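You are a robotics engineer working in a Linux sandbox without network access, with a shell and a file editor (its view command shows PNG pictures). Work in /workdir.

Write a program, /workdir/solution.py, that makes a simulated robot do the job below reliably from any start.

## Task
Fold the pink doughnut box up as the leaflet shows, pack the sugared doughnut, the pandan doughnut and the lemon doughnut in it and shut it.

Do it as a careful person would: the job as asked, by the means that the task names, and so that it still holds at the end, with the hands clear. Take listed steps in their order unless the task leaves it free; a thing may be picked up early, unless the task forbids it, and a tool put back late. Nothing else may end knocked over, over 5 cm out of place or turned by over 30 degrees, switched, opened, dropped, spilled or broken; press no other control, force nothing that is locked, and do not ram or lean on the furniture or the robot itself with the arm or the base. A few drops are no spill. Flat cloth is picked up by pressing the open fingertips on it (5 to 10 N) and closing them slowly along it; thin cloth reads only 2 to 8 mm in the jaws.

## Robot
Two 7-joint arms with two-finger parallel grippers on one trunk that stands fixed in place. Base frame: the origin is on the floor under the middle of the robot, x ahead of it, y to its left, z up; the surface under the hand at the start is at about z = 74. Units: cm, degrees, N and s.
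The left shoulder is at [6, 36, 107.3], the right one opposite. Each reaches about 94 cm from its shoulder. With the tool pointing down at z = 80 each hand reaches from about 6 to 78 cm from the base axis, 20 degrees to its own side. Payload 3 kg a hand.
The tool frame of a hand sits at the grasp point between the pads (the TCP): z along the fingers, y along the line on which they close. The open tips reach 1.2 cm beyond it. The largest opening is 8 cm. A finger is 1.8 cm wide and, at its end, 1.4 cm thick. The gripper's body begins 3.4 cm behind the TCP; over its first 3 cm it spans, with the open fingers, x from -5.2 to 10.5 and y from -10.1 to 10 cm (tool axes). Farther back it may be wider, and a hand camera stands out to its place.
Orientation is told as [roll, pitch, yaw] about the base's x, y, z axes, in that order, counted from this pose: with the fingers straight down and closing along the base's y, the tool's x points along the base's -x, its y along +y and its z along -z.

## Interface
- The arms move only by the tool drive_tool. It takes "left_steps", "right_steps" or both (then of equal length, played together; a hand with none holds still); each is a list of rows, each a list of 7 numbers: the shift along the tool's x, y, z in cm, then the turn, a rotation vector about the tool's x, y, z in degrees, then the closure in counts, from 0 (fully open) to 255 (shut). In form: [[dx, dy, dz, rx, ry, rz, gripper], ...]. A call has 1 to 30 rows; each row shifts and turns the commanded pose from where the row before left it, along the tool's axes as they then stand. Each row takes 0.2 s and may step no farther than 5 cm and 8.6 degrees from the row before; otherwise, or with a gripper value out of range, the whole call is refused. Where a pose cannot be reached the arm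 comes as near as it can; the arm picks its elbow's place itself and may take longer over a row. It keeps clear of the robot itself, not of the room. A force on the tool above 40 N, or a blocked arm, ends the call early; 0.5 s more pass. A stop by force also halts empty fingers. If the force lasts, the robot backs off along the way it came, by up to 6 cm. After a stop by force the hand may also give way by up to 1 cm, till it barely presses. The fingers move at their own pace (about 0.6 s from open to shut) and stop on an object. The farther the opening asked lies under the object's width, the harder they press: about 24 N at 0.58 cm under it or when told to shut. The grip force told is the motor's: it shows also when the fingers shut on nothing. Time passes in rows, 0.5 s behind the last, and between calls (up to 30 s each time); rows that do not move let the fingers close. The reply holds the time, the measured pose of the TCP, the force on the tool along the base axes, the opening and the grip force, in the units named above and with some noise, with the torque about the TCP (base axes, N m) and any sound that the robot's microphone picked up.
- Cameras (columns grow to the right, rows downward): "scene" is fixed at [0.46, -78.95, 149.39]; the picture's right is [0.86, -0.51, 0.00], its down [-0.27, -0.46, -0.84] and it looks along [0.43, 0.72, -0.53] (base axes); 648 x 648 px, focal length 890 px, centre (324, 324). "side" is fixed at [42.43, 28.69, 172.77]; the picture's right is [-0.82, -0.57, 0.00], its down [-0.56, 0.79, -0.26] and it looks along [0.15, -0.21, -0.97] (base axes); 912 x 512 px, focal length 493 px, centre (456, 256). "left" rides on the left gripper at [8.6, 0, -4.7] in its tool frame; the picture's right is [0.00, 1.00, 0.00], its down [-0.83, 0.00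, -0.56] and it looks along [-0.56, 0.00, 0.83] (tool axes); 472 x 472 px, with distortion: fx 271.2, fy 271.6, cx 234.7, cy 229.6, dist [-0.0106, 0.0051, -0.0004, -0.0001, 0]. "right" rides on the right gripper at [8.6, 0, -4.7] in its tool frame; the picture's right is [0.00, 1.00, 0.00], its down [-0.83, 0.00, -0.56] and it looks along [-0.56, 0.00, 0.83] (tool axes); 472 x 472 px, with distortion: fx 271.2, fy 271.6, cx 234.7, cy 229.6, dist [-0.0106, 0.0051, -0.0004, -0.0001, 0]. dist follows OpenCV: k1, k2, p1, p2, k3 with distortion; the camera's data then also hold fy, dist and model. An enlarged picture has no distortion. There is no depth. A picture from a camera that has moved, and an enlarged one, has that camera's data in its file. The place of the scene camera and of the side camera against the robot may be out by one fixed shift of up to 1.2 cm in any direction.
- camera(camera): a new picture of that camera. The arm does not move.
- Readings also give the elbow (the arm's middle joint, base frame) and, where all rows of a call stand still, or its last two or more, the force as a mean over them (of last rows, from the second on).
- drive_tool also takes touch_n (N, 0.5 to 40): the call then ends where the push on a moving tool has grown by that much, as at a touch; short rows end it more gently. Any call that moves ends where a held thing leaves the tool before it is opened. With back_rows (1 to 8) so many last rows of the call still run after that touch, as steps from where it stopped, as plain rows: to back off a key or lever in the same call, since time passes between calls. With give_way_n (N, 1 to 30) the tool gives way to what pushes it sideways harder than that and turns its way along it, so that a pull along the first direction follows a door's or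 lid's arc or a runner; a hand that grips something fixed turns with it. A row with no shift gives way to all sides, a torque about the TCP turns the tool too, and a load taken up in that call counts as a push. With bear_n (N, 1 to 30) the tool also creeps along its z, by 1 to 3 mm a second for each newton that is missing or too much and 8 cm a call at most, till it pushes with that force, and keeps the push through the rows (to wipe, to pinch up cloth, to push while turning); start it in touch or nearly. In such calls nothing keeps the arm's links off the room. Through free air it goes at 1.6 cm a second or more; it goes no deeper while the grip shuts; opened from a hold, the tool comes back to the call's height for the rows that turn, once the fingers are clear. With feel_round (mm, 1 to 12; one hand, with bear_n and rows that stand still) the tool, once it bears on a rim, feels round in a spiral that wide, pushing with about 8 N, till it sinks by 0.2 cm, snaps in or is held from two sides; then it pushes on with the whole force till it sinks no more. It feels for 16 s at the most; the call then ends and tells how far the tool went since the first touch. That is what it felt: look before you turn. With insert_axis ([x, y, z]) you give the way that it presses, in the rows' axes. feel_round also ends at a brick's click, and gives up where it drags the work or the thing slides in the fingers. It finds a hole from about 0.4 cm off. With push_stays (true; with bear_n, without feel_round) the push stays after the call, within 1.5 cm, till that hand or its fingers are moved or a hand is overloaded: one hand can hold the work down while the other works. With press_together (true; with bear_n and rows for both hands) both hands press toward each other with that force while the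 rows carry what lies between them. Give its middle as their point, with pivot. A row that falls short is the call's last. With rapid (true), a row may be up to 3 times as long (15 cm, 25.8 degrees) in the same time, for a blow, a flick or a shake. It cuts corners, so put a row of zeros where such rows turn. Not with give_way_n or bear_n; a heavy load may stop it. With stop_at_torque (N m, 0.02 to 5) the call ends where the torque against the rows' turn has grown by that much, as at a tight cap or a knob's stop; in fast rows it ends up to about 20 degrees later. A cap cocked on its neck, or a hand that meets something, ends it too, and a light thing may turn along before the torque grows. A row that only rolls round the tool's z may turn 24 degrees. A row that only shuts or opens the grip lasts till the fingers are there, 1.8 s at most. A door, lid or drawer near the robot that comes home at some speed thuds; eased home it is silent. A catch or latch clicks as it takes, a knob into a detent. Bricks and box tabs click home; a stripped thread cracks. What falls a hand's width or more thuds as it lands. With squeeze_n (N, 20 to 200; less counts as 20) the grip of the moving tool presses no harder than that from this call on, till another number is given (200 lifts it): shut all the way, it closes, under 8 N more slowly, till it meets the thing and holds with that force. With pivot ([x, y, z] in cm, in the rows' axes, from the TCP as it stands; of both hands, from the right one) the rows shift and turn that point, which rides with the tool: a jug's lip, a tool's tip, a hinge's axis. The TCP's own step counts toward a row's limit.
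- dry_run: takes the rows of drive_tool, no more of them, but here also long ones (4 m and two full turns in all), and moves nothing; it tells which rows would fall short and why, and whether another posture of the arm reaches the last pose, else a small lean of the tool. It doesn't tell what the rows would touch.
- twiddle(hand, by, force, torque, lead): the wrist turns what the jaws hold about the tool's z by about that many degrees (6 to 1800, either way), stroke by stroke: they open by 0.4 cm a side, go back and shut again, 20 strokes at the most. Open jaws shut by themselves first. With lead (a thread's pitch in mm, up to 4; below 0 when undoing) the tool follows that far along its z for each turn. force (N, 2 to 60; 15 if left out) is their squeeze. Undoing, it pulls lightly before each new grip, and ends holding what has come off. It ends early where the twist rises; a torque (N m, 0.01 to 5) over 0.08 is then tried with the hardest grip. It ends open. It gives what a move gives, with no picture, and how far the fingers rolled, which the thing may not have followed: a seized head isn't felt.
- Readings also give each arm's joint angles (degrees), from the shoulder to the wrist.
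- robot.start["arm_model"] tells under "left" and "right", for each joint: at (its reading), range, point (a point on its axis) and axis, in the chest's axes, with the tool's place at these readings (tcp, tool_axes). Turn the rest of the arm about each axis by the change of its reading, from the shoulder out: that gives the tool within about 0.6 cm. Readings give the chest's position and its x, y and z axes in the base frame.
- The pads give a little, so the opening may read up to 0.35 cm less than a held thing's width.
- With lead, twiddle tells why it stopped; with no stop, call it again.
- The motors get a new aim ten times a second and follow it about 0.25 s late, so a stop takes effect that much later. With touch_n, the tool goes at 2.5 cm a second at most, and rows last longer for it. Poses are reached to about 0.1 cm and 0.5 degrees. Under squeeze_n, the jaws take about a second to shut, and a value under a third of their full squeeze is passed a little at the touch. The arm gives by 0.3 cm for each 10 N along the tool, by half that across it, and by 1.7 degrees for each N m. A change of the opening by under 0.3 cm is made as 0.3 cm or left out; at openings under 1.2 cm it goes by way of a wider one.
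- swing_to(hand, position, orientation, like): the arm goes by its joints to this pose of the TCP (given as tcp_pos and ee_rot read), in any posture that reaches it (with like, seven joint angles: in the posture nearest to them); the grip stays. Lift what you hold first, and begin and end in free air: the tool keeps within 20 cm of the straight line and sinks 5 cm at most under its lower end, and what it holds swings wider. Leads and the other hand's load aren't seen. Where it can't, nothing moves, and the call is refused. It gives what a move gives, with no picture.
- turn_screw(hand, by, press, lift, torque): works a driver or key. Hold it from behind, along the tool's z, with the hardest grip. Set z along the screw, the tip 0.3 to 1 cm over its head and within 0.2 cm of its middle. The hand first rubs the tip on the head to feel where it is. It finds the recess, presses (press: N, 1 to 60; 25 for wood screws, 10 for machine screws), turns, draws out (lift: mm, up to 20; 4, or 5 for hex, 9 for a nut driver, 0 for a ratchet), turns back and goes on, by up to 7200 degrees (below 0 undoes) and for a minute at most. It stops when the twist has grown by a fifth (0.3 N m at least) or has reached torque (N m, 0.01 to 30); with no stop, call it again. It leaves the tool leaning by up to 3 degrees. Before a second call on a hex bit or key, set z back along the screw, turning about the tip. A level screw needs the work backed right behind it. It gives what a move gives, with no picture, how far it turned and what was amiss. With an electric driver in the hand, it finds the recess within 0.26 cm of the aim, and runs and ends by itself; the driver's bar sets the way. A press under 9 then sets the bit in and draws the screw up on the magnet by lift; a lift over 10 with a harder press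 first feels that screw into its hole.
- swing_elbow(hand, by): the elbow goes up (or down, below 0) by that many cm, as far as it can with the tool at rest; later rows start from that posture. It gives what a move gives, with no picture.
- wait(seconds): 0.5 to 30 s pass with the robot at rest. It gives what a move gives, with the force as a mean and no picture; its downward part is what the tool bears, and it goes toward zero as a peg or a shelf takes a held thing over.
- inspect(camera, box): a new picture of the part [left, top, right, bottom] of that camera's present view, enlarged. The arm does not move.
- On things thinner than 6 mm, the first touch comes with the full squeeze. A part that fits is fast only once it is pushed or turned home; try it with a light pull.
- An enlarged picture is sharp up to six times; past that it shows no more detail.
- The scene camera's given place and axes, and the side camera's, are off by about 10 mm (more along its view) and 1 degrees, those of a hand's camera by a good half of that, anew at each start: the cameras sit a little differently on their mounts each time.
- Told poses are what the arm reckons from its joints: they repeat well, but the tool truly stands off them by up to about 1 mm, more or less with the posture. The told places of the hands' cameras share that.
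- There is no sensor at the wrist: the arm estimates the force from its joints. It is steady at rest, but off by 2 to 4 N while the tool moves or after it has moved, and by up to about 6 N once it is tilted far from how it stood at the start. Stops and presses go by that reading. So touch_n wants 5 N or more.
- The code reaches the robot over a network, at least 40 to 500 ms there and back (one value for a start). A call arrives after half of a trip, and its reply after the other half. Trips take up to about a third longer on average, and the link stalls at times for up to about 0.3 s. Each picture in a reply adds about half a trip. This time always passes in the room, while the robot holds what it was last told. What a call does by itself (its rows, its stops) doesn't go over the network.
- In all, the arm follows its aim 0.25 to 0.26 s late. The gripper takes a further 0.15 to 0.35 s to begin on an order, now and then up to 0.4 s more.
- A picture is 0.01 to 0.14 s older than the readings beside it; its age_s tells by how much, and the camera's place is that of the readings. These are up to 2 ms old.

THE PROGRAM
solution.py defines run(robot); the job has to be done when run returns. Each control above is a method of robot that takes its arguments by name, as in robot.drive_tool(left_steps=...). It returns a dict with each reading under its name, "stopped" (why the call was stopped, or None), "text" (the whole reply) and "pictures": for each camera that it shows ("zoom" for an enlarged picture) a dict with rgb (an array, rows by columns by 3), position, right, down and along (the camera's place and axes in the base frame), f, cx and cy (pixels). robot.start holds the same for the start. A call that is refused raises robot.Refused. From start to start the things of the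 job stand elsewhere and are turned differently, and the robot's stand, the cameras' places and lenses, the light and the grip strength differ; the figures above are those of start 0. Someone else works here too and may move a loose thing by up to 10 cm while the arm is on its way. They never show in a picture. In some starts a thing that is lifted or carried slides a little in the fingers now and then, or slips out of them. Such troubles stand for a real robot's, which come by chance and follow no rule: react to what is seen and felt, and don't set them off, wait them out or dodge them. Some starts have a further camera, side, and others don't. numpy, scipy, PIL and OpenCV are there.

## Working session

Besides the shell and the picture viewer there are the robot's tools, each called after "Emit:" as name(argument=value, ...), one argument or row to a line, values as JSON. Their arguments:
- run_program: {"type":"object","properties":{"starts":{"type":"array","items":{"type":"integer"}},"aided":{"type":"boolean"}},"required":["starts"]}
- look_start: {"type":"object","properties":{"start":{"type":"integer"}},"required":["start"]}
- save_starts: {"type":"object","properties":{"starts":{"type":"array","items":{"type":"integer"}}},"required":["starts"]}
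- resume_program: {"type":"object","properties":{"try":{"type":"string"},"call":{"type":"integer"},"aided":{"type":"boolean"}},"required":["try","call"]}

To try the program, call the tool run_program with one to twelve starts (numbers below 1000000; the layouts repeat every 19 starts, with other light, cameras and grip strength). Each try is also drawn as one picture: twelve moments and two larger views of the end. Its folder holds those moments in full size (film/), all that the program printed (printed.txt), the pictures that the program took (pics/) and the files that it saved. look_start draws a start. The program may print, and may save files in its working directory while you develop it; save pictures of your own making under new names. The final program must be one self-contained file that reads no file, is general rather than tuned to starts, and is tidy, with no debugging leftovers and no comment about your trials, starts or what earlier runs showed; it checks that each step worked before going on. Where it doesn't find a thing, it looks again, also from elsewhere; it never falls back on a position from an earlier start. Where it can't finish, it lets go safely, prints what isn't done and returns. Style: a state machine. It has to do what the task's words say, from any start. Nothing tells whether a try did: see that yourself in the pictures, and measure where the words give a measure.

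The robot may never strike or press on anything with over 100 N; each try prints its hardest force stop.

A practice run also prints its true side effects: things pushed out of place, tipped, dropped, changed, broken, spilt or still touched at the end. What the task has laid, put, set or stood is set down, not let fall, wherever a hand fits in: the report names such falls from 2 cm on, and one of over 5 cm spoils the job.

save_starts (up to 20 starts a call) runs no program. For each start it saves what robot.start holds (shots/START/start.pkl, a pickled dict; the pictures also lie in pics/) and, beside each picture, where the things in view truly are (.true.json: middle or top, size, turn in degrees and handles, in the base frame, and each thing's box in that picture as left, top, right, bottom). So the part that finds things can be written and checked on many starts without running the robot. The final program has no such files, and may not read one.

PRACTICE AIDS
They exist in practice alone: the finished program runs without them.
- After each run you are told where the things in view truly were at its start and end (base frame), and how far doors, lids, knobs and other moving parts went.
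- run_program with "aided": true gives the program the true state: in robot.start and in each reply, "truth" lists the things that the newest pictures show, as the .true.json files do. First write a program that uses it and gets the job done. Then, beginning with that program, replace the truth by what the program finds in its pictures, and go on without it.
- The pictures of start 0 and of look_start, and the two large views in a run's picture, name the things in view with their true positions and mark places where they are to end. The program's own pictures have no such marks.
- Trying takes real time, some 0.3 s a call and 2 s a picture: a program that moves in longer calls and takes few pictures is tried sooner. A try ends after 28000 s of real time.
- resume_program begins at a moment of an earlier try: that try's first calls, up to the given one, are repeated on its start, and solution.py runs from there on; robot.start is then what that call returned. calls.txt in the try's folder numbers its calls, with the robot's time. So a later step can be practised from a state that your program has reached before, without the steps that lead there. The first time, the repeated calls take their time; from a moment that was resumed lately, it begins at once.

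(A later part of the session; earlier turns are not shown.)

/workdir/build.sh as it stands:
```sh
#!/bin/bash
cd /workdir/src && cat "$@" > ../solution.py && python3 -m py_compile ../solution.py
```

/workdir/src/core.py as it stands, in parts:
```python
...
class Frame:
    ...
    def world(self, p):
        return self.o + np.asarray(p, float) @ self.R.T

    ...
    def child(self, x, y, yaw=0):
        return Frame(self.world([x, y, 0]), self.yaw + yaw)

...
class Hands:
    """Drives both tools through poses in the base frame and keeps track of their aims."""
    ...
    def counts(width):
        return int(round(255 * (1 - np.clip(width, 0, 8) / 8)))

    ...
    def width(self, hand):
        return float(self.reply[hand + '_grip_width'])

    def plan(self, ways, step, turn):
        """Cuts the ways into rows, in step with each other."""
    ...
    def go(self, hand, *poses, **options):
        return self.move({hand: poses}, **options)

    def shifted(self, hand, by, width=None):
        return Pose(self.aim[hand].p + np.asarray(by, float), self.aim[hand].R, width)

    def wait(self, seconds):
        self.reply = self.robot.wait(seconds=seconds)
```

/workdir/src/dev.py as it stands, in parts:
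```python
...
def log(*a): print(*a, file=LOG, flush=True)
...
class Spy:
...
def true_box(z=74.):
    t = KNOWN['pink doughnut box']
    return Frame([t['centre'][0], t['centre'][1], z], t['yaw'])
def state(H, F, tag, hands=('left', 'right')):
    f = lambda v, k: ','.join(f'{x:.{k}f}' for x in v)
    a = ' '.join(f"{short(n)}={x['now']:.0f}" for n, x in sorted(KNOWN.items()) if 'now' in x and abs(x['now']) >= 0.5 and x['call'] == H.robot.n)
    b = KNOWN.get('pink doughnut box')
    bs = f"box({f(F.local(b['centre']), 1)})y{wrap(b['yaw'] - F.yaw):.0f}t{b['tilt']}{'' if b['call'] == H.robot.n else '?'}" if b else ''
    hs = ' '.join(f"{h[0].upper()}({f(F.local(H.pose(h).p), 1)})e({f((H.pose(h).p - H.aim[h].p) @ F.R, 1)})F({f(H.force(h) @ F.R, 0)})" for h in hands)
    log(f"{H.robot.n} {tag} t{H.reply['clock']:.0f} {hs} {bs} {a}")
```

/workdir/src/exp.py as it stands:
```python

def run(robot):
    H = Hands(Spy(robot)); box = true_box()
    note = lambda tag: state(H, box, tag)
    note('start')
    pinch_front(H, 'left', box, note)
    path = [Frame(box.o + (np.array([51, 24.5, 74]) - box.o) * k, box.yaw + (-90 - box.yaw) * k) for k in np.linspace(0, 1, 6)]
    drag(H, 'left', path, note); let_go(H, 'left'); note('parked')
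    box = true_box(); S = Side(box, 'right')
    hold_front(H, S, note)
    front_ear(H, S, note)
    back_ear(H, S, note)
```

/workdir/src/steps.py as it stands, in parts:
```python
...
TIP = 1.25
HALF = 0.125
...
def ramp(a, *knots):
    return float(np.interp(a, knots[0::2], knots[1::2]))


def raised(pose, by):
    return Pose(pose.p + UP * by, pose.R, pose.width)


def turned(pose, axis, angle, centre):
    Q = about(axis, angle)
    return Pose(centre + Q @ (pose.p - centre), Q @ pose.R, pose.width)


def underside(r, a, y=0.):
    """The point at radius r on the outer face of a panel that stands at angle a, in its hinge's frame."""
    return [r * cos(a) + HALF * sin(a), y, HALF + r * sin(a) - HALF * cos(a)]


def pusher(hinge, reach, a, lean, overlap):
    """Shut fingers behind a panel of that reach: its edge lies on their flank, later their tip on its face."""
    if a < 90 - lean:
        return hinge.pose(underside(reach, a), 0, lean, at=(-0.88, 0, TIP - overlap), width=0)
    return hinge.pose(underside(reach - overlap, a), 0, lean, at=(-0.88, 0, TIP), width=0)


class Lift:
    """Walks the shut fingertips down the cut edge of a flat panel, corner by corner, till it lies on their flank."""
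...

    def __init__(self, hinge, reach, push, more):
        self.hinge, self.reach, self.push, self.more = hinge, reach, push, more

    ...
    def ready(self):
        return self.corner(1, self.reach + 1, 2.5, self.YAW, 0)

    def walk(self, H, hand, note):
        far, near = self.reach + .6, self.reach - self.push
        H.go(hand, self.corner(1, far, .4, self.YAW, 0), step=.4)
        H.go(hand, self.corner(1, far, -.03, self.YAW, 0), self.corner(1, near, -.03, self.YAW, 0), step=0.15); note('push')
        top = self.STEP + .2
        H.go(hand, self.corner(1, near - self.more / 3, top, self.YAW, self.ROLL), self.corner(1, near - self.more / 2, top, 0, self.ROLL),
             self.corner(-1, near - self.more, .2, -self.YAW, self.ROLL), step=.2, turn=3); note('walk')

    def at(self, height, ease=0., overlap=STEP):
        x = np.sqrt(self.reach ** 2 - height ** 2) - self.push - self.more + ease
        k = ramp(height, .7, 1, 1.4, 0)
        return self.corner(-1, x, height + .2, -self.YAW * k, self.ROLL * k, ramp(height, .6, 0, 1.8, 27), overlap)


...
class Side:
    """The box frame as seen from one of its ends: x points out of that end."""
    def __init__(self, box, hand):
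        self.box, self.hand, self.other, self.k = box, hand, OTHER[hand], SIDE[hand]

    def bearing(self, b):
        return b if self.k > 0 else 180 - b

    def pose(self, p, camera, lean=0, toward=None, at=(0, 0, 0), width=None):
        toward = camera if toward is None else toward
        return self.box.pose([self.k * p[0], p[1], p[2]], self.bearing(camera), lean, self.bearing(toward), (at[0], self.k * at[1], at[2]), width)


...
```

Emit:
resume_program(
  try="runs/035_start5",
  call=33,
  aided=true,
)

```text
start 5: the program ran to its end; ended at 327 s after 23 calls; force stops 0; side effects: donut box front is still touched; picture: runs/037_start5/film.png
truly, at the start (base frame, cm): pink doughnut box middle [43.1, 25.9, 74.1], turned -90.0 degrees; sugared doughnut middle [41.5, -21.7, 76.3], turned -46.0 degrees; pink doughnut box inside top [43.5, 25.9, 74.3], turned -90.0 degrees; pandan doughnut middle [47.8, -15.5, 76.3], turned -46.0 degrees; lemon doughnut middle [54.1, -9.4, 76.3], turned -46.0 degrees; pink doughnut box front wall middle [34.2, 25.8, 74.1], turned to 0.0 degrees (shut 90.0, open 0.0); pink doughnut box back wall middle [52.0, 25.9, 74.1], turned to -0.0 degrees (shut 90.0, open 0.0); pink doughnut box left outer wall middle [43.0, 40.0, 74.1], turned to -0.0 degrees (shut 90.0, open 0.0); serving board middle [47.8, -15.5, 74.6], turned -46.0 degrees; pink doughnut box left front ear middle [34.3, 38.8, 74.1], turned to -0.0 degrees (shut 90.0, open 0.0); pink doughnut box left back ear middle [51.8, 38.9, 74.1], turned to 0.0 degrees (shut 90.0, open 0.0); pink doughnut box left wall top middle [43.0, 43.5, 74.1], turned to 0.0 degrees (shut 90.0, open 0.0); pink doughnut box right outer wall middle [43.2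, 11.8, 74.1], turned to -0.0 degrees (shut 90.0, open 0.0); pink doughnut box left inner wall middle [43.0, 47.1, 74.1], turned to 0.0 degrees (shut 90.0, open 0.0); pink doughnut box right front ear middle [34.4, 12.8, 74.1], turned to -0.0 degrees (shut 90.0, open 0.0); pink doughnut box lid middle [60.7, 25.9, 74.1], turned to -0.0 degrees (shut 90.0, open 0.0)
truly, at the end (base frame, cm): pink doughnut box middle [51.1, 24.8, 74.2], turned -90.0 degrees; sugared doughnut middle [41.5, -21.7, 76.3], turned -46.0 degrees; pink doughnut box inside top [51.5, 24.8, 74.3], turned -90.0 degrees; pandan doughnut middle [47.8, -15.5, 76.3], turned -46.0 degrees; lemon doughnut middle [54.1, -9.4, 76.3], turned -46.0 degrees; pink doughnut box front wall middle [45.4, 24.8, 77.4], turned to 89.9 degrees (shut 90.0, open 0.0); pink doughnut box left front ear middle [45.3, 37.8, 77.3], turned to -0.7 degrees (shut 90.0, open 0.0); pink doughnut box left outer wall middle [51.0, 38.9, 74.2], turned to 0.1 degrees (shut 90.0, open 0.0); pink doughnut box back wall middle [57.5, 24.8, 77.3], turned to 76.2 degrees (shut 90.0, open 0.0); pink doughnut box left wall top middle [50.9, 42.5, 74.2], turned to -0.1 degrees (shut 90.0, open 0.0); pink doughnut box left back ear middle [57.4, 37.8, 77.2], turned to -1.0 degrees (shut 90.0, open 0.0); pink doughnut box right front ear middle [48.0, 14.4, 77.3], turned to 93.2 degrees (shut 90.0, open 0.0); pink doughnut box lid middle [59.6, 24.9, 85.8], turned to 0.3 degrees (shut 90.0, open 0.0); pink doughnut box left lid wing middle [59.5, 37.0, 85.8], turned to 0.1 degrees (shut 90.0, open 0.0); pink doughnut box right inner wall middle [51.2, 3.6, 74.2], turned to 0.4 degrees (shut 90.0, open 0.0); pink doughnut box left inner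 wall middle [50.9, 46.0, 74.2], turned to -0.1 degrees (shut 90.0, open 0.0)
truly, parts that move: pink doughnut box front wall turns from 90 (shut) to 0 (open) degrees: 0 at the start, 0 to 141.9 on the way, 89.9 at the end; pink doughnut box back wall turns from 90 (shut) to 0 (open) degrees: -0 at the start, -0 to 137.8 on the way, 76.2 at the end; pink doughnut box left outer wall turns from 90 (shut) to 0 (open) degrees: -0 at the start, -0 to 0.2 on the way, 0.1 at the end; pink doughnut box left front ear turns from 90 (shut) to 0 (open) degrees: -0 at the start, -11.7 to -0 on the way, -0.7 at the end; pink doughnut box left back ear turns from 90 (shut) to 0 (open) degrees: 0 at the start, -4.7 to 0.1 on the way, -1 at the end; pink doughnut box left wall top turns from 90 (shut) to 0 (open) degrees: 0 at the start, -0.1 to 0 on the way, -0.1 at the end; pink doughnut box right outer wall turns from 90 (shut) to 0 (open) degrees: -0 at the start, -0.2 to 0.3 on the way, 0.2 at the end; pink doughnut box left inner wall turns from 90 (shut) to 0 (open) degrees: 0 at the start, -0.1 to 0 on the way, -0.1 at the end
```

```bash
cd /workdir; ./lg 210
```

```text
0 start t228 L(-12.1,23.3,34.1)e(0.0,0.0,0.0)F(-2,-2,1) R(32.1,-24.3,29.9)e(0.0,0.0,0.0)F(1,2,1) box(0.0,0.0,0.1)y0t0 back=80 LbackE=-1 lid=1 RfrontE=-1 tuck=1
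2 pinch t234 L(0.0,-5.7,3.9)e(0.0,0.0,-0.0)F(-2,-0,0) R(32.1,-24.3,29.9)e(0.0,0.0,0.0)F(1,0,-1) box(-0.1,0.1,0.2)y0t0 back=77 front=90 LbackE=-1 LfrontE=-1 lid=1 RbackE=-1 RfrontE=-1
3 dragged t237 L(-0.2,6.6,3.9)e(-0.0,0.0,-0.0)F(-4,-0,-0) R(32.1,-24.3,29.9)e(-0.0,0.0,0.0)F(0,1,-1) box(3.9,10.6,0.2)y-47t0 back=74 front=90 LbackE=-1 LfrontE=-1 lid=0 RbackE=-1 RfrontE=-1
5 parked t243 L(-12.1,23.5,30.0)e(0.0,0.1,0.0)F(-3,0,-1) R(32.1,-24.3,29.9)e(0.0,0.0,0.0)F(-0,0,-1) box(3.9,10.6,0.1)y-47t0 back=74 front=85 LbackE=-1 LfrontE=-1 lid=0 tuck=1
8 pinch t251 L(-5.5,-5.7,5.0)e(0.0,0.0,0.3)F(-1,-4,8) R(44.8,-3.2,29.9)e(-0.0,0.0,0.0)F(0,-0,-3) box(0.0,0.0,0.1)y0t0 back=72 front=90 LbackE=-1 LfrontE=-1 RfrontE=-1
11 ear90 t259 L(-5.5,-5.6,5.0)e(0.0,0.1,0.3)F(-2,-2,7) R(17.0,-2.3,3.6)e(0.2,-0.0,-0.1)F(5,-1,-0) box(-0.1,0.2,0.2)y1t0 back=72 front=90 LbackE=-1 LfrontE=-1 RbackE=-1 RfrontE=93
12 ear150 t261 L(-5.5,-5.6,5.0)e(0.0,0.1,0.3)F(-2,-3,8) R(13.9,-3.0,3.6)e(0.1,0.0,-0.1)F(4,1,-2) box(-0.1,0.1,0.2)y1t0 back=72 front=90 LbackE=-1 LfrontE=-1 RbackE=-1 RfrontE=159
14 rest t285 L(-5.5,-5.6,5.0)e(-0.0,0.1,0.3)F(-3,-2,6) R(19.1,-4.1,3.6)e(0.1,-0.1,-0.1)F(0,-0,1) box(-0.1,0.1,0.1)y0t0 back=72 front=90 LbackE=-1 LfrontE=-1 RbackE=-1 RfrontE=93
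16 near t290 L(-5.5,-5.6,5.0)e(-0.0,0.1,0.3)F(-3,-3,9) R(21.1,9.0,6.0)e(0.1,-0.0,-0.0)F(1,1,-1) box(-0.1,0.1,0.1)y0t0 back=72 front=90 LbackE=-1 LfrontE=-1 RbackE=-1
17 behind t292 L(-5.6,-5.6,5.0)e(-0.1,0.1,0.3)F(-3,-2,8) R(15.6,9.1,2.8)e(0.3,0.1,0.0)F(6,1,3) box(-0.3,0.2,0.1)y2t0 back=73 front=90 LfrontE=-1 RbackE=-1 RfrontE=93 Rwing=2
18 ear90 t296 L(-5.6,-5.6,5.0)e(-0.1,0.1,0.3)F(-3,-3,8) R(12.3,2.2,2.6)e(0.1,-0.1,-0.2)F(3,2,2) box(-0.1,0.0,0.1)y0t0 back=87 front=90 LbackE=-1 LfrontE=-1 RbackE=88 RfrontE=93
19 ear120 t298 L(-5.6,-5.6,5.0)e(-0.1,0.1,0.3)F(-3,-3,8) R(10.8,1.6,2.7)e(0.2,-0.0,-0.1)F(5,-0,1) box(-0.1,0.0,0.2)y0t0 back=86 front=90 LbackE=-1 LfrontE=-1 RbackE=113 RfrontE=93
20 ear145 t300 L(-5.6,-5.6,5.0)e(-0.1,0.1,0.3)F(-4,-3,9) R(9.8,2.4,2.7)e(0.2,-0.0,-0.2)F(3,-0,2) box(-0.1,0.0,0.1)y0t0 back=80 front=90 LbackE=-1 LfrontE=-1 RbackE=133 RfrontE=93
22 rest t323 L(-5.6,-5.6,5.0)e(-0.1,0.1,0.3)F(-3,-2,8) R(14.4,3.9,2.7)e(0.1,-0.1,-0.1)F(2,-0,1) box(-0.1,0.1,0.1)y0t0 back=76 front=90 LfrontE=-1 RbackE=78 RfrontE=93
23 away t327 L(-5.6,-5.6,5.0)e(-0.1,0.1,0.3)F(-2,-2,8) R(28.1,-0.0,15.9)e(0.1,-0.0,-0.1)F(2,-2,0) box(-0.1,0.1,0.2)y0t0 back=76 front=90 LbackE=-1 LfrontE=-1 RfrontE=93
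```

```bash
cd /workdir; python3 - <<'E'
s=open('src/steps.py').read()
s+='''

def lift_flap(H, S, note):
    R = 13.58
    hinge = S.box.child(S.k * 10.82, 0, S.bearing(0))
    lift = Lift(hinge, R, .5, .25)
    H.go(S.hand, raised(lift.ready(), 12), lift.ready())
    lift.walk(H, S.hand, note)
    H.go(S.hand, *[lift.at(h) for h in (.8, 1, 1.2, 1.4, 1.6, 1.8, 2.2, 2.8, 3.4, 4, 5, 6)]); note('up')
    way = lambda a: pusher(hinge.child(0, -S.k * ramp(a, 64, 0, 85, 3.5)), R - ramp(a, 30, .6, 70, .2), a, 27, ramp(a, 35, .55, 55, 1.2, 64, 1.2, 75, 2))
    for A in (range(30, 66, 5), range(70, 96, 5)):
        H.go(S.hand, *map(way, A), step=1.5); note(f'to{A[-1]}')
    H.wait(8)
    H.go(S.hand, *[pusher(hinge.child(0, -S.k * 3.5), R, a, 27, 2) for a in range(85, 34, -10)], step=1.5); note('rest')
    H.go(S.hand, S.pose([29, -3.5, 12], 0, 20), S.pose([29, 0, 14], -90, 20, 0, width=8)); note('away')


def roll_flap(H, S, note):
    def rising(a):
        x, _, z = underside(13.4, a)
        return S.pose([10.82 + x, 0, z], -90, 20, 0, at=(0, 5.38, TIP - 1.6), width=8)

    def rolling(a, width=8):
        r = ramp(a, 110, 4.6, 180, 4, 210, 3.4)
        x, _, z = underside(r, a)
        return S.pose([10.35 + x, 0, ramp(a, 180, 7, 230, 6.55) + z], -90, ramp(a, 130, 20, 200, 0), 0, at=(0, width / 2 + ramp(a, 150, 1.38, 190, 0), TIP), width=width)
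    H.go(S.hand, raised(rising(30), 3), rising(35), step=2)
    for name, A in (('to85', map(rising, range(40, 86, 5))), ('to140', map(rolling, range(110, 141, 10))), ('to180', map(rolling, range(150, 181, 10))), ('to200', map(rolling, (190, 200)))):
        H.go(S.hand, *A, step=1); note(name)
    H.go(S.hand, *[rolling(200, w) for w in (7.5, 7, 6.5, 6, 5.5, 5, 4.5, 4.1)], step=1); note('backed')
    clamp = lambda z, w: S.pose([10.95 - w / 2, 0, z], -90, width=w)
    for z, w in ((5.2, 3.6), (4.4, 3.0), (3.7, 2.3), (3.7, 1.6), (3.7, 1.2)):
        H.go(S.hand, clamp(z, w), step=.3); note(f'clamp{w}')
    H.go(S.hand, S.pose([10.5, 0, 3.7], -90, width=0), step=.3); note('shut')
    H.go(S.hand, S.pose([10.5, 0, 3.7], -90, width=3)); note('open')
    H.go(S.hand, S.pose([10.5, 0, 9], -90), S.pose([24, 0, 14], -90)); note('away')
'''
open('src/steps.py','w').write(s)
open('src/exp.py','w').write('''
def run(robot):
    H = Hands(Spy(robot)); box = true_box()
    note = lambda tag: state(H, box, tag, ['right'])
    S = Side(box, 'right')
    H.closure['left'] = 255
    for X in (13, 11, 9):
        out = []
        for z in (14, 9, 6, 3.7):
            rows = H.plan({'right': [S.pose([X, 0, z], -90)]}, 400, 180)
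            t = robot.dry_run(right_steps=rows['right'])['text']
            out.append(f"{z}:" + (t[t.index('short by') + 9:][:4] if 'short by' in t else 'ok'))
        log(X, out)
    lift_flap(H, S, note)
    roll_flap(H, S, note)
''')
E
./build.sh core.py dev.py steps.py exp.py
```

```text
(no output)
```

Emit:
resume_program(
  try="runs/037_start5",
  call=56,
  aided=true,
)

```text
start 5: the program crashed; ended at 388 s after 30 calls; force stops 0; side effects: donut box front is still touched; donut box right side is still touched; donut box right inner is still touched; picture: runs/038_start5/film.png
truly, at the start (base frame, cm): pink doughnut box middle [43.1, 25.9, 74.1], turned -90.0 degrees; sugared doughnut middle [41.5, -21.7, 76.3], turned -46.0 degrees; pink doughnut box inside top [43.5, 25.9, 74.3], turned -90.0 degrees; pandan doughnut middle [47.8, -15.5, 76.3], turned -46.0 degrees; lemon doughnut middle [54.1, -9.4, 76.3], turned -46.0 degrees; pink doughnut box front wall middle [34.2, 25.8, 74.1], turned to 0.0 degrees (shut 90.0, open 0.0); pink doughnut box back wall middle [52.0, 25.9, 74.1], turned to -0.0 degrees (shut 90.0, open 0.0); pink doughnut box left outer wall middle [43.0, 40.0, 74.1], turned to -0.0 degrees (shut 90.0, open 0.0); serving board middle [47.8, -15.5, 74.6], turned -46.0 degrees; pink doughnut box left front ear middle [34.3, 38.8, 74.1], turned to -0.0 degrees (shut 90.0, open 0.0); pink doughnut box left back ear middle [51.8, 38.9, 74.1], turned to 0.0 degrees (shut 90.0, open 0.0); pink doughnut box left wall top middle [43.0, 43.5, 74.1], turned to 0.0 degrees (shut 90.0, open 0.0); pink doughnut box right outer wall middle [43.2, 11.8, 74.1], turned to -0.0 degrees (shut 90.0, open 0.0);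 pink doughnut box left inner wall middle [43.0, 47.1, 74.1], turned to 0.0 degrees (shut 90.0, open 0.0); pink doughnut box right front ear middle [34.4, 12.8, 74.1], turned to -0.0 degrees (shut 90.0, open 0.0); pink doughnut box lid middle [60.7, 25.9, 74.1], turned to -0.0 degrees (shut 90.0, open 0.0)
truly, at the end (base frame, cm): pink doughnut box middle [51.1, 24.9, 74.1], turned -89.0 degrees; sugared doughnut middle [41.5, -21.7, 76.3], turned -46.0 degrees; pink doughnut box inside top [51.5, 24.9, 74.3], turned -89.0 degrees; pandan doughnut middle [47.8, -15.5, 76.3], turned -46.0 degrees; lemon doughnut middle [54.6, -8.9, 76.3], turned -46.0 degrees; pink doughnut box right inner wall middle [51.2, 16.3, 78.6], turned to 105.3 degrees (shut 90.0, open 0.0); pink doughnut box right outer wall middle [51.2, 14.1, 77.4], turned to 89.7 degrees (shut 90.0, open 0.0); pink doughnut box right wall top middle [51.2, 14.3, 80.9], turned to 39.2 degrees (shut 90.0, open 0.0); pink doughnut box right front ear middle [48.0, 14.5, 77.3], turned to 93.3 degrees (shut 90.0, open 0.0); pink doughnut box right back ear middle [55.3, 14.5, 77.8], turned to 90.8 degrees (shut 90.0, open 0.0); pink doughnut box front wall middle [45.4, 24.8, 77.4], turned to 89.7 degrees (shut 90.0, open 0.0); pink doughnut box left front ear middle [45.3, 37.8, 77.3], turned to -0.6 degrees (shut 90.0, open 0.0); pink doughnut box left outer wall middle [50.9, 39.0, 74.2], turned to 0.2 degrees (shut 90.0, open 0.0); pink doughnut box right lid wing middle [60.1, 12.9, 85.7], turned to 0.2 degrees (shut 90.0, open 0.0); pink doughnut box back wall middle [57.6, 25.0, 77.3], turned to 74.2 degrees (shut 90.0, open 0.0); pink doughnut box left wall top middle [50.9, 42.6, 74.2], turned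 to -0.1 degrees (shut 90.0, open 0.0)
truly, parts that move: pink doughnut box front wall turns from 90 (shut) to 0 (open) degrees: 0 at the start, 0 to 90.1 on the way, 89.7 at the end; pink doughnut box back wall turns from 90 (shut) to 0 (open) degrees: -0 at the start, -0 to 87.3 on the way, 74.2 at the end; pink doughnut box left outer wall turns from 90 (shut) to 0 (open) degrees: -0 at the start, -0 to 0.2 on the way, 0.2 at the end; pink doughnut box left front ear turns from 90 (shut) to 0 (open) degrees: -0 at the start, -0.7 to -0 on the way, -0.6 at the end; pink doughnut box left back ear turns from 90 (shut) to 0 (open) degrees: 0 at the start, -1.1 to 0 on the way, -1 at the end; pink doughnut box left wall top turns from 90 (shut) to 0 (open) degrees: 0 at the start, -0.1 to 0 on the way, -0.1 at the end; pink doughnut box right outer wall turns from 90 (shut) to 0 (open) degrees: -0 at the start, -0 to 90.5 on the way, 89.7 at the end; pink doughnut box left inner wall turns from 90 (shut) to 0 (open) degrees: 0 at the start, -0.1 to 0 on the way, -0.1 at the end
Traceback (most recent call last):
  File "solution.py", line 399, in run
    roll_flap(H, S, note)
    ~~~~~~~~~^^^^^^^^^^^^
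  File "solution.py", line 381, in roll_flap
    H.go(S.hand, clamp(z, w), step=.3); note(f'clamp{w}')
    ~~~~^^^^^^^^^^^^^^^^^^^^^^^^^^^^^^
  File "solution.py", line 127, in go
    return self.move({hand: poses}, **options)
           ~~~~~~~~~^^^^^^^^^^^^^^^^^^^^^^^^^^
  File "solution.py", line 116, in move
    raise Trouble(self.reply['stopped'] or 'a pose is out of reach')
<run_path>.Trouble: stopped in row 3 (right hand): the held thing left the tool; the commanded pose is now the measured one
```

```bash
cd /workdir; ./lg 210; tail -2 runs/037_start5/calls.txt
```

```text
13 ['14:ok', '9:ok', '6:ok', '3.7:ok']
11 ['14:ok', '9:ok', '6:ok', '3.7:ok']
9 ['14:ok', '9:ok', '6:ok', '3.7:ok']
3 push t341 R(25.2,0.3,1.3)e(0.2,0.1,0.1)F(8,2,4) box(-0.1,0.0,0.2)y1t0 back=76 front=90 LbackE=-1 LfrontE=-1 RbackE=78 RfrontE=93
4 walk t344 R(25.0,-0.3,1.6)e(0.3,0.1,-0.1)F(7,3,-1) box(-0.2,-0.1,0.1)y0t0 back=76 front=90 LbackE=-1 LfrontE=-1 RbackE=78 RfrontE=93 Rinner=1 Router=1 Rtop=1
5 up t347 R(23.3,0.0,6.4)e(-0.0,0.0,0.0)F(4,-0,-1) box(-0.2,0.0,0.1)y1t0 back=76 front=90 LbackE=-1 LfrontE=-1 RbackE=78 RfrontE=93 Rinner=11 Router=18 Rtop=12
6 to65 t350 R(17.3,-0.1,11.8)e(-0.1,0.0,0.1)F(2,2,-0) box(-0.1,0.0,0.2)y1t0 back=76 front=90 LfrontE=-1 RbackE=78 RfrontE=93 Rinner=8 Router=58 Rtop=9
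7 to95 t352 R(11.2,-3.4,12.2)e(-0.1,0.1,0.0)F(2,-0,-0) box(-0.1,0.0,0.2)y1t0 back=74 front=90 LfrontE=-1 RbackE=91 RfrontE=93 Rinner=6 Router=90 Rtop=7
9 rest t364 R(22.4,-3.5,6.8)e(-0.1,0.0,0.0)F(0,1,-1) box(-0.1,0.0,0.1)y1t0 back=74 front=90 LbackE=-1 LfrontE=-1 RbackE=78 RfrontE=93 Rinner=1 Router=50 Rtop=1
10 away t368 R(28.9,0.1,14.1)e(-0.1,0.1,0.1)F(0,1,0) box(0.0,0.0,0.1)y1t0 back=74 front=90 LbackE=-1 LfrontE=-1 RfrontE=93 Rinner=1 Rtop=1
12 to85 t375 R(17.0,0.1,11.3)e(-0.1,0.1,0.0)F(3,-0,-1) box(0.0,0.0,0.1)y0t0 back=73 front=90 LfrontE=-1 RbackE=88 RfrontE=93 Rinner=2 Router=86 Rtop=3
13 to140 t377 R(12.5,0.1,9.7)e(-0.1,0.1,0.1)F(3,-0,3) box(0.0,0.0,0.1)y1t0 back=73 front=90 LfrontE=-1 RbackE=93 RfrontE=93 Rinner=14 Router=90 Rtop=36
14 to180 t379 R(10.8,0.1,8.1)e(-0.0,0.1,0.1)F(3,-1,2) box(0.0,0.0,0.1)y1t0 back=74 front=90 LfrontE=-1 RbackE=99 RfrontE=93 Rinner=24 Router=90 Rtop=63
15 to200 t380 R(10.7,0.1,7.3)e(-0.2,0.1,0.2)F(0,2,6) box(0.0,0.0,0.1)y1t0 back=74 front=90 LfrontE=-1 RbackE=98 RfrontE=93 Rinner=48 Router=90 Rtop=59
16 backed t382 R(8.9,0.1,7.2)e(-0.0,0.1,0.1)F(3,-0,4) box(0.0,0.0,0.1)y0t0 back=74 front=90 LfrontE=-1 RbackE=95 RfrontE=93 Rinner=52 Router=90 Rtop=58
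17 clamp3.6 t386 R(9.1,0.1,5.3)e(-0.0,0.1,0.1)F(2,-0,4) box(-0.1,0.0,0.1)y1t0 back=74 front=90 LfrontE=-1 RbackE=93 RfrontE=93 Rinner=95 Router=90 Rtop=44
   ! 18 stopped in row 3 (right hand): the held thing left the tool; the commanded pose is now the measured one
55 323.1 s drive_tool
56 327.2 s drive_tool
```

```bash
cd /workdir; cat > src/exp.py <<'E'

def run(robot):
    H = Hands(Spy(robot)); box = true_box()
    note = lambda tag: state(H, box, tag, ['right'])
    S = Side(box, 'right')
    H.closure['left'] = 255; H.closure['right'] = H.counts(3.6)
    clamp = lambda z, w: S.pose([10.95 - w / 2, 0, z], -90, width=w)
    for z, w in ((3.7, 3.6), (3.7, 2.6), (3.7, 1.8)):
        for _ in range(4):
            if H.go(S.hand, clamp(z, w), step=.4, may_stop=True): break
        note(f'clamp{w} {H.width("right")}')
    for w in (1.2, 0):
        for _ in range(4):
            if H.go(S.hand, S.pose([10.5, 0, 3.7], -90, width=w), step=.4, may_stop=True): break
        H.wait(1); note(f'shut {H.width("right")}')
    H.go(S.hand, S.pose([10.5, 0, 3.7], -90, width=4)); H.wait(1); note('open')
    H.go(S.hand, S.pose([10.5, 0, 9], -90), S.pose([24, 0, 14], -90)); note('away')
    robot.camera(camera='right')
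E
./build.sh core.py dev.py steps.py exp.py; tail -4 runs/038_start5/calls.txt
```

```text
83 379.9 s drive_tool
84 382.4 s drive_tool
85 385.5 s drive_tool
86 388.0 s drive_tool
```

Emit:
resume_program(
  try="runs/038_start5",
  call=85,
  aided=true,
)

```text
start 5: the program ran to its end; ended at 405 s after 11 calls; force stops 0; side effects: donut box front is still touched; picture: runs/039_start5/film.png
truly, at the start (base frame, cm): pink doughnut box middle [43.1, 25.9, 74.1], turned -90.0 degrees; sugared doughnut middle [41.5, -21.7, 76.3], turned -46.0 degrees; pink doughnut box inside top [43.5, 25.9, 74.3], turned -90.0 degrees; pandan doughnut middle [47.8, -15.5, 76.3], turned -46.0 degrees; lemon doughnut middle [54.1, -9.4, 76.3], turned -46.0 degrees; pink doughnut box front wall middle [34.2, 25.8, 74.1], turned to 0.0 degrees (shut 90.0, open 0.0); pink doughnut box back wall middle [52.0, 25.9, 74.1], turned to -0.0 degrees (shut 90.0, open 0.0); pink doughnut box left outer wall middle [43.0, 40.0, 74.1], turned to -0.0 degrees (shut 90.0, open 0.0); serving board middle [47.8, -15.5, 74.6], turned -46.0 degrees; pink doughnut box left front ear middle [34.3, 38.8, 74.1], turned to -0.0 degrees (shut 90.0, open 0.0); pink doughnut box left back ear middle [51.8, 38.9, 74.1], turned to 0.0 degrees (shut 90.0, open 0.0); pink doughnut box left wall top middle [43.0, 43.5, 74.1], turned to 0.0 degrees (shut 90.0, open 0.0); pink doughnut box right outer wall middle [43.2, 11.8, 74.1], turned to -0.0 degrees (shut 90.0, open 0.0); pink doughnut box left inner wall middle [43.0, 47.1, 74.1], turned to 0.0 degrees (shut 90.0, open 0.0); pink doughnut box right front ear middle [34.4, 12.8, 74.1], turned to -0.0 degrees (shut 90.0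, open 0.0); pink doughnut box lid middle [60.7, 25.9, 74.1], turned to -0.0 degrees (shut 90.0, open 0.0)
truly, at the end (base frame, cm): pink doughnut box middle [51.0, 24.7, 74.2], turned -90.0 degrees; sugared doughnut middle [41.5, -21.7, 76.3], turned -46.0 degrees; pink doughnut box inside top [51.4, 24.7, 74.3], turned -90.0 degrees; pandan doughnut middle [47.8, -15.5, 76.3], turned -46.0 degrees; lemon doughnut middle [54.6, -8.9, 76.3], turned -46.0 degrees; pink doughnut box front wall middle [45.4, 24.7, 77.4], turned to 89.9 degrees (shut 90.0, open 0.0); pink doughnut box left front ear middle [45.3, 37.7, 77.3], turned to -0.6 degrees (shut 90.0, open 0.0); pink doughnut box left outer wall middle [51.0, 38.8, 74.2], turned to 0.1 degrees (shut 90.0, open 0.0); pink doughnut box right wall top middle [51.1, 9.8, 79.6], turned to 31.4 degrees (shut 90.0, open 0.0); pink doughnut box right inner wall middle [51.1, 12.6, 81.4], turned to 69.4 degrees (shut 90.0, open 0.0); pink doughnut box back wall middle [57.4, 24.7, 77.3], turned to 77.6 degrees (shut 90.0, open 0.0); pink doughnut box right lid wing middle [59.3, 12.6, 85.9], turned to 0.2 degrees (shut 90.0, open 0.0); pink doughnut box left wall top middle [51.0, 42.4, 74.2], turned to -0.1 degrees (shut 90.0, open 0.0); pink doughnut box left back ear middle [57.3, 37.7, 77.2], turned to -1.0 degrees (shut 90.0, open 0.0); pink doughnut box right outer wall middle [51.1, 11.8, 76.7], turned to 51.8 degrees (shut 90.0, open 0.0); pink doughnut box right front ear middle [47.9, 14.2, 77.3], turned to 90.9 degrees (shut 90.0, open 0.0)
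truly, parts that move: pink doughnut box front wall turns from 90 (shut) to 0 (open) degrees: 0 at the start, 0 to 90 on the way, 89.9 at the end; pink doughnut box back wall turns from 90 (shut) to 0 (open) degrees: -0 at the start, -0 to 77.8 on the way, 77.6 at the end; pink doughnut box left outer wall turns from 90 (shut) to 0 (open) degrees: -0 at the start, -0 to 0.1 on the way, 0.1 at the end; pink doughnut box left front ear turns from 90 (shut) to 0 (open) degrees: -0 at the start, -0.7 to -0 on the way, -0.6 at the end; pink doughnut box left back ear turns from 90 (shut) to 0 (open) degrees: 0 at the start, -1 to 0 on the way, -1 at the end; pink doughnut box left wall top turns from 90 (shut) to 0 (open) degrees: 0 at the start, -0.1 to 0 on the way, -0.1 at the end; pink doughnut box right outer wall turns from 90 (shut) to 0 (open) degrees: -0 at the start, -0 to 90.5 on the way, 51.8 at the end; pink doughnut box left inner wall turns from 90 (shut) to 0 (open) degrees: 0 at the start, -0.1 to 0 on the way, -0.1 at the end
```

```bash
cd /workdir; ./lg 210
```

```text
1 clamp3.6 3.69 t388 R(9.1,0.1,4.2)e(-0.0,0.1,0.5)F(3,-2,14) box(0.0,0.0,0.1)y0t0 back=74 front=90 LbackE=-1 LfrontE=-1 RbackE=92 RfrontE=93 Rinner=105 Router=90 Rtop=40
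2 clamp2.6 3.19 t389 R(9.4,0.1,4.1)e(-0.2,0.1,0.4)F(1,-3,12) box(0.0,0.0,0.1)y0t0 back=74 front=90 LbackE=-1 LfrontE=-1 RbackE=89 RfrontE=93 Rinner=111 Router=89 Rtop=40
3 clamp1.8 2.85 t391 R(9.7,0.1,4.1)e(-0.3,0.1,0.4)F(-5,-1,11) box(0.1,-0.0,0.1)y0t0 back=75 front=90 LbackE=-1 LfrontE=-1 RbackE=89 RfrontE=93 Rinner=114 Router=90 Rtop=40
5 shut 2.45 t395 R(10.1,-0.0,4.1)e(-0.4,-0.0,0.4)F(-7,-1,8) box(0.3,-0.0,0.1)y-1t0 back=76 front=90 LbackE=-1 LfrontE=-1 RbackE=89 RfrontE=93 Rinner=115 Router=90 Rtop=43
7 shut 2.01 t398 R(10.3,0.0,4.0)e(-0.2,0.0,0.3)F(-4,-2,8) box(0.3,-0.0,0.1)y-1t0 back=77 front=90 LbackE=-1 LfrontE=-1 RbackE=89 RfrontE=92 Rinner=116 Router=90 Rtop=47
9 open t402 R(10.4,-0.1,4.1)e(-0.1,-0.1,0.4)F(-1,-1,2) box(0.3,-0.1,0.1)y-1t0 back=78 front=90 LbackE=-1 LfrontE=-1 RbackE=89 RfrontE=91 Rinner=109 Router=89 Rtop=45
10 away t404 R(23.9,-0.0,14.0)e(-0.1,-0.0,-0.0)F(0,-1,-1) box(0.2,-0.1,0.2)y-1t0 back=78 front=90 LbackE=-1 LfrontE=-1 RfrontE=91 Rinner=69 Router=52 Rtop=31
```

```bash
cd /workdir; python3 - <<'E'
s=open('src/steps.py').read()
s=s.replace("def __init__(self, hinge, reach, push, more):\n        self.hinge, self.reach, self.push, self.more = hinge, reach, push, more","def __init__(self, hinge, reach, push, more, leaned=1.8):\n        self.hinge, self.reach, self.push, self.more, self.leaned = hinge, reach, push, more, leaned")
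s=s.replace("ramp(height, .6, 0, 1.8, 27)","ramp(height, .6, 0, self.leaned, 27)")
s=s.replace("lift = Lift(hinge, R, .5, .25)\n    H.go(S.hand","lift = Lift(hinge, R, .5, .25, 4.5)\n    H.go(S.hand")
a=s.index("    clamp = lambda z, w")
s=s[:a]+'''    for x, z, w in ((9.0, 5.2, 3.8), (9.05, 3.9, 3.8), (9.6, 3.7, 2.6), (10.2, 3.6, 1.5), (10.5, 3.6, 0)):
        for _ in range(4):
            if H.go(S.hand, S.pose([x, 0, z], -90, width=w), step=.4, may_stop=True): break
        note(f'clamp{w} {H.width(S.hand)}')
    H.wait(1); note(f'shut {H.width(S.hand)}')
    H.go(S.hand, S.pose([10.5, 0, 3.7], -90, width=3)); note('open')
    H.go(S.hand, S.pose([10.5, 0, 9], -90), S.pose([24, 0, 14], -90)); note('away')


def hold_back(H, S, note, angle=87):
    def g(u, z, w):
        pose = S.pose([-10.5 - u, 5.65, z], 0, 68, 180, width=w)
        return turned(pose, S.box.R[:, 0], angle - 90, S.box.world([0, 5.65, HALF]))
    H.go(S.other, S.pose([-30, 0, 18], -90, width=6), S.pose([-27, 4, 12], -45, 35, 180), g(10, 6, 6))
    H.go(S.other, g(4.2, 4, 6), g(4.2, 4, 0), step=2); H.wait(.5); note('ear held')
'''
open('src/steps.py','w').write(s)
open('src/exp.py','w').write('''
def run(robot):
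    H = Hands(Spy(robot)); box = true_box()
    note = lambda tag: state(H, box, tag, ['right'])
    both = lambda tag: state(H, box, tag)
    S = Side(box, 'right')
    H.go('left', H.shifted('left', [0, 0, 0], 3)); H.go('left', H.shifted('left', [0, 0, 8]), S.pose([-18, -5.7, 18], 180, 10)); both('free')
    hold_back(H, S, both)
    lift_flap(H, S, note)
    roll_flap(H, S, note)
    both('end')
''')
E
./build.sh core.py dev.py steps.py exp.py
```

```text
(no output)
```

Emit:
resume_program(
  try="runs/037_start5",
  call=56,
  aided=true,
)

```text
start 5: the program crashed; ended at 440 s after 40 calls; force stops 16, the hardest at 46 N; side effects: donut box right dust is still touched; donut box left back ear is still touched; donut box right inner is still touched; donut box lid is still touched; donut box flap is still touched; picture: runs/040_start5/film.png
truly, at the start (base frame, cm): pink doughnut box middle [43.1, 25.9, 74.1], turned -90.0 degrees; sugared doughnut middle [41.5, -21.7, 76.3], turned -46.0 degrees; pink doughnut box inside top [43.5, 25.9, 74.3], turned -90.0 degrees; pandan doughnut middle [47.8, -15.5, 76.3], turned -46.0 degrees; lemon doughnut middle [54.1, -9.4, 76.3], turned -46.0 degrees; pink doughnut box front wall middle [34.2, 25.8, 74.1], turned to 0.0 degrees (shut 90.0, open 0.0); pink doughnut box back wall middle [52.0, 25.9, 74.1], turned to -0.0 degrees (shut 90.0, open 0.0); pink doughnut box left outer wall middle [43.0, 40.0, 74.1], turned to -0.0 degrees (shut 90.0, open 0.0); serving board middle [47.8, -15.5, 74.6], turned -46.0 degrees; pink doughnut box left front ear middle [34.3, 38.8, 74.1], turned to -0.0 degrees (shut 90.0, open 0.0); pink doughnut box left back ear middle [51.8, 38.9, 74.1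], turned to 0.0 degrees (shut 90.0, open 0.0); pink doughnut box left wall top middle [43.0, 43.5, 74.1], turned to 0.0 degrees (shut 90.0, open 0.0); pink doughnut box right outer wall middle [43.2, 11.8, 74.1], turned to -0.0 degrees (shut 90.0, open 0.0); pink doughnut box left inner wall middle [43.0, 47.1, 74.1], turned to 0.0 degrees (shut 90.0, open 0.0); pink doughnut box right front ear middle [34.4, 12.8, 74.1], turned to -0.0 degrees (shut 90.0, open 0.0); pink doughnut box lid middle [60.7, 25.9, 74.1], turned to -0.0 degrees (shut 90.0, open 0.0)
truly, at the end (base frame, cm): pink doughnut box middle [49.2, 25.9, 74.2], turned -96.0 degrees; sugared doughnut middle [41.5, -21.7, 76.3], turned -46.0 degrees; pink doughnut box inside top [49.6, 25.9, 74.4], turned -96.0 degrees; pandan doughnut middle [47.8, -15.5, 76.3], turned -46.0 degrees; lemon doughnut middle [54.1, -9.4, 76.3], turned -46.0 degrees; pink doughnut box left back ear middle [56.2, 38.2, 77.3], turned to 4.2 degrees (shut 90.0, open 0.0); pink doughnut box right back ear middle [51.3, 15.1, 77.5], turned to 89.4 degrees (shut 90.0, open 0.0); pink doughnut box right wall top middle [48.0, 15.3, 81.1], turned to 44.1 degrees (shut 90.0, open 0.0); pink doughnut box right inner wall middle [48.1, 16.7, 78.3], turned to 116.1 degrees (shut 90.0, open 0.0); pink doughnut box right outer wall middle [48.0, 15.1, 77.6], turned to 89.2 degrees (shut 90.0, open 0.0); pink doughnut box right lid wing middle [54.5, 13.2, 86.2], turned to -2.8 degrees (shut 90.0, open 0.0); pink doughnut box left outer wall middle [50.7, 39.9, 74.2], turned to 0.7 degrees (shut 90.0, open 0.0); pink doughnut box left wall top middle [51.1, 43.5, 74.2], turned to -0.1 degrees (shut 90.0, open 0.0); pink doughnut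 box right front ear middle [44.6, 15.9, 77.6], turned to 89.4 degrees (shut 90.0, open 0.0); pink doughnut box left lid wing middle [57.1, 37.3, 86.1], turned to 0.1 degrees (shut 90.0, open 0.0); pink doughnut box left inner wall middle [51.5, 47.0, 74.2], turned to -0.1 degrees (shut 90.0, open 0.0)
truly, parts that move: pink doughnut box front wall turns from 90 (shut) to 0 (open) degrees: 0 at the start, 0 to 89.9 on the way, 84.5 at the end; pink doughnut box back wall turns from 90 (shut) to 0 (open) degrees: -0 at the start, -0 to 87.3 on the way, 87.3 at the end; pink doughnut box left outer wall turns from 90 (shut) to 0 (open) degrees: -0 at the start, -0 to 1.2 on the way, 0.7 at the end; pink doughnut box left front ear turns from 90 (shut) to 0 (open) degrees: -0 at the start, -0.7 to -0 on the way, -0.6 at the end; pink doughnut box left back ear turns from 90 (shut) to 0 (open) degrees: 0 at the start, -1.7 to 9.7 on the way, 4.2 at the end; pink doughnut box left wall top turns from 90 (shut) to 0 (open) degrees: 0 at the start, -0.1 to 0 on the way, -0.1 at the end; pink doughnut box right outer wall turns from 90 (shut) to 0 (open) degrees: -0 at the start, -0 to 90.4 on the way, 89.2 at the end; pink doughnut box left inner wall turns from 90 (shut) to 0 (open) degrees: 0 at the start, -0.1 to 0 on the way, -0.1 at the end
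Traceback (most recent call last):
  File "solution.py", line 403, in run
    roll_flap(H, S, note)
    ~~~~~~~~~^^^^^^^^^^^^
  File "solution.py", line 384, in roll_flap
    H.go(S.hand, S.pose([10.5, 0, 3.7], -90, width=3)); note('open')
    ~~~~^^^^^^^^^^^^^^^^^^^^^^^^^^^^^^^^^^^^^^^^^^^^^^
  File "solution.py", line 127, in go
    return self.move({hand: poses}, **options)
           ~~~~~~~~~^^^^^^^^^^^^^^^^^^^^^^^^^^
  File "solution.py", line 116, in move
    raise Trouble(self.reply['stopped'] or 'a pose is out of reach')
<run_path>.Trouble: stopped in row 1 (right hand): the force on the tool passed its limit at 43 N (the readings are from after the stop); the commanded pose is now the measured one
```

```bash
cd /workdir; ./lg 210
```

```text
2 free t331 L(-18.0,-5.7,17.8)e(0.0,0.0,-0.2)F(-1,-1,1) R(28.1,-0.1,16.0)e(-0.1,0.1,0.0)F(1,-1,-0) box(0.0,0.0,0.1)y0t0 LbackE=-1 LfrontE=-1 RbackE=78
5 ear held t342 L(-14.6,5.8,3.8)e(0.1,-0.0,-0.2)F(-2,-2,0) R(28.2,-0.1,16.0)e(-0.0,0.1,0.0)F(1,-2,-2) box(0.1,0.2,0.2)y2t0 back=87 front=84 LbackE=-2 LfrontE=-1 lid=1
8 push t352 R(25.1,0.2,1.3)e(0.2,0.1,0.1)F(7,-0,3) box(-0.2,0.2,0.2)y1t0 back=87 LbackE=-1 LfrontE=-1 RbackE=78 RfrontE=93
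9 walk t355 R(24.9,-0.4,1.6)e(0.2,0.0,-0.1)F(6,-2,-1) box(-0.4,0.1,0.2)y0t0 back=87 LfrontE=-1 RbackE=78 RfrontE=93 Rinner=1 Rtop=1
10 up t358 R(23.3,0.0,6.5)e(-0.0,0.0,0.1)F(3,-0,0) box(-0.2,0.0,0.2)y0t0 LfrontE=-1 RbackE=78 RfrontE=93 Rinner=14 Router=14 Rtop=15
11 to65 t360 R(17.3,-0.1,11.8)e(-0.1,0.1,0.1)F(3,1,0) box(-0.2,-0.3,0.2)y-1t0 LbackE=1 LfrontE=-1 RbackE=84 RfrontE=93 Rinner=10 Router=50 Rtop=21
12 to95 t362 R(11.5,-3.3,12.5)e(0.2,0.2,0.3)F(11,-3,8) box(-1.7,-1.6,0.2)y-10t0 LbackE=10 LfrontE=-1 RbackE=88 RfrontE=93 Rinner=6 Rwing=0 Router=77 Rtop=15
14 rest t375 R(22.4,-3.4,6.8)e(-0.1,0.1,0.0)F(1,-0,1) box(-0.9,-1.4,0.2)y-7t0 LbackE=7 LfrontE=-1 Louter=0 RbackE=82 RfrontE=93 Rinner=1 Router=42 Rtop=9
15 away t378 R(28.9,0.1,14.0)e(-0.1,0.1,0.0)F(-0,-0,-0) box(-0.7,-1.1,0.2)y-6t0 back=86 LbackE=5 LfrontE=-1 Louter=0 lid=1 Rinner=1 Rtop=9
17 to85 t385 R(16.9,0.1,11.3)e(-0.1,0.1,0.0)F(4,-1,0) box(-0.9,-1.3,0.2)y-7t0 LbackE=7 LfrontE=-1 Louter=0 RbackE=88 RfrontE=93 Rinner=3 Router=78 Rtop=12
18 to140 t387 R(13.1,0.5,10.5)e(0.5,0.5,0.9)F(17,-2,17) box(-1.6,-1.2,0.2)y-7t0 LbackE=7 LfrontE=-1 Louter=0 RbackE=90 RfrontE=93 Rinner=8 Rwing=2 Router=90 Rtop=19
19 to180 t389 R(10.8,0.2,8.2)e(-0.0,0.2,0.1)F(5,-1,5) box(-1.3,-1.7,0.2)y-10t0 LbackE=10 LfrontE=-1 Louter=0 RbackE=90 RfrontE=93 Rinner=14 Rwing=-2 Router=90 Rtop=69
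20 to200 t390 R(11.0,0.4,7.8)e(0.1,0.4,0.7)F(11,-2,13) box(-1.4,-1.6,0.2)y-9t0 LbackE=9 LfrontE=-1 Louter=0 RbackE=89 RfrontE=93 Rinner=14 Rwing=1 Router=86 Rtop=84
21 backed t393 R(9.5,0.8,8.0)e(0.5,0.8,1.0)F(24,-3,14) box(-1.9,-1.4,0.3)y-8t1 LbackE=9 LfrontE=-1 Louter=1 RbackE=88 RfrontE=88 Rinner=21 Rwing=3 Router=81 Rtop=85
   ! 22 stopped in row 5 (right hand): the force on the tool passed its limit at 45 N (the readings are from after the stop); the commanded pose is now the measured one
   ! 23 stopped in row 7 (right hand): the force on the tool passed its limit at 42 N (the readings are from after the stop); the commanded pose is now the measured one
24 clamp3.8 3.94 t400 R(9.2,1.2,7.2)e(0.2,1.2,2.0)F(15,7,33) box(-2.4,-1.3,0.1)y-7t0 LbackE=7 LfrontE=-1 Louter=1 RbackE=89 RfrontE=88 Rinner=68 Rwing=2 Router=82 Rtop=58
   ! 25 stopped in row 3 (right hand): the force on the tool passed its limit at 42 N (the readings are from after the stop); the commanded pose is now the measured one
   ! 26 stopped in row 9 (right hand): the force on the tool passed its limit at 44 N (the readings are from after the stop); the commanded pose is now the measured one
   ! 27 stopped in row 8 (right hand): the force on the tool passed its limit at 44 N (the readings are from after the stop); the commanded pose is now the measured one
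   ! 28 stopped in row 8 (right hand): the force on the tool passed its limit at 46 N (the readings are from after the stop); the commanded pose is now the measured one
28 clamp3.8 3.84 t409 R(9.0,1.4,6.6)e(0.0,0.0,0.0)F(-2,1,2) box(-2.4,-1.4,0.2)y-7t0 LbackE=7 LfrontE=-1 Louter=1 RbackE=89 RfrontE=89 Rinner=85 Rwing=-3 Router=86 Rtop=57
   ! 29 stopped in row 9 (right hand): the force on the tool passed its limit at 46 N (the readings are from after the stop); the commanded pose is now the measured one
   ! 30 stopped in row 9 (right hand): the force on the tool passed its limit at 41 N (the readings are from after the stop); the commanded pose is now the measured one
   ! 31 stopped in row 9 (right hand): the force on the tool passed its limit at 43 N (the readings are from after the stop); the commanded pose is now the measured one
   ! 32 stopped in row 9 (right hand): the force on the tool passed its limit at 42 N (the readings are from after the stop); the commanded pose is now the measured one
32 clamp2.6 2.73 t420 R(9.3,1.5,6.6)e(0.0,0.0,0.0)F(-1,1,2) box(-2.3,-1.4,0.2)y-7t0 LbackE=6 LfrontE=-1 Louter=0 RbackE=89 RfrontE=89 Rinner=103 Rwing=-4 Router=89 Rtop=64
   ! 33 stopped in row 9 (right hand): the force on the tool passed its limit at 45 N (the readings are from after the stop); the commanded pose is now the measured one
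   ! 34 stopped in row 9 (right hand): the force on the tool passed its limit at 41 N (the readings are from after the stop); the commanded pose is now the measured one
   ! 35 stopped in row 9 (right hand): the force on the tool passed its limit at 43 N (the readings are from after the stop); the commanded pose is now the measured one
   ! 36 stopped in row 9 (right hand): the force on the tool passed its limit at 43 N (the readings are from after the stop); the commanded pose is now the measured one
36 clamp1.5 2.88 t431 R(9.7,1.4,6.5)e(0.0,0.0,0.0)F(-3,-0,-0) box(-1.6,-1.8,0.2)y-7t0 back=87 LbackE=6 Louter=0 RbackE=89 RfrontE=89 Rinner=95 Rwing=-4 Router=88 Rtop=56
   ! 37 stopped in row 9 (right hand): the force on the tool passed its limit at 42 N (the readings are from after the stop); the commanded pose is now the measured one
38 clamp0 1.08 t437 R(9.8,1.3,6.4)e(-0.7,1.3,2.8)F(-7,15,35) box(-1.2,-2.0,0.1)y-6t0 back=87 LbackE=4 Louter=1 RbackE=90 RfrontE=90 Rinner=118 Rwing=-2 Router=90 Rtop=56
39 shut 1.08 t439 R(9.8,1.3,6.4)e(-0.7,1.3,2.8)F(-7,14,36) box(-1.2,-2.0,0.1)y-6t0 back=87 LbackE=4 Louter=1 RbackE=90 RfrontE=90 Rinner=118 Rwing=-2 Router=90 Rtop=57
   ! 40 stopped in row 1 (right hand): the force on the tool passed its limit at 43 N (the readings are from after the stop); the commanded pose is now the measured one
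```

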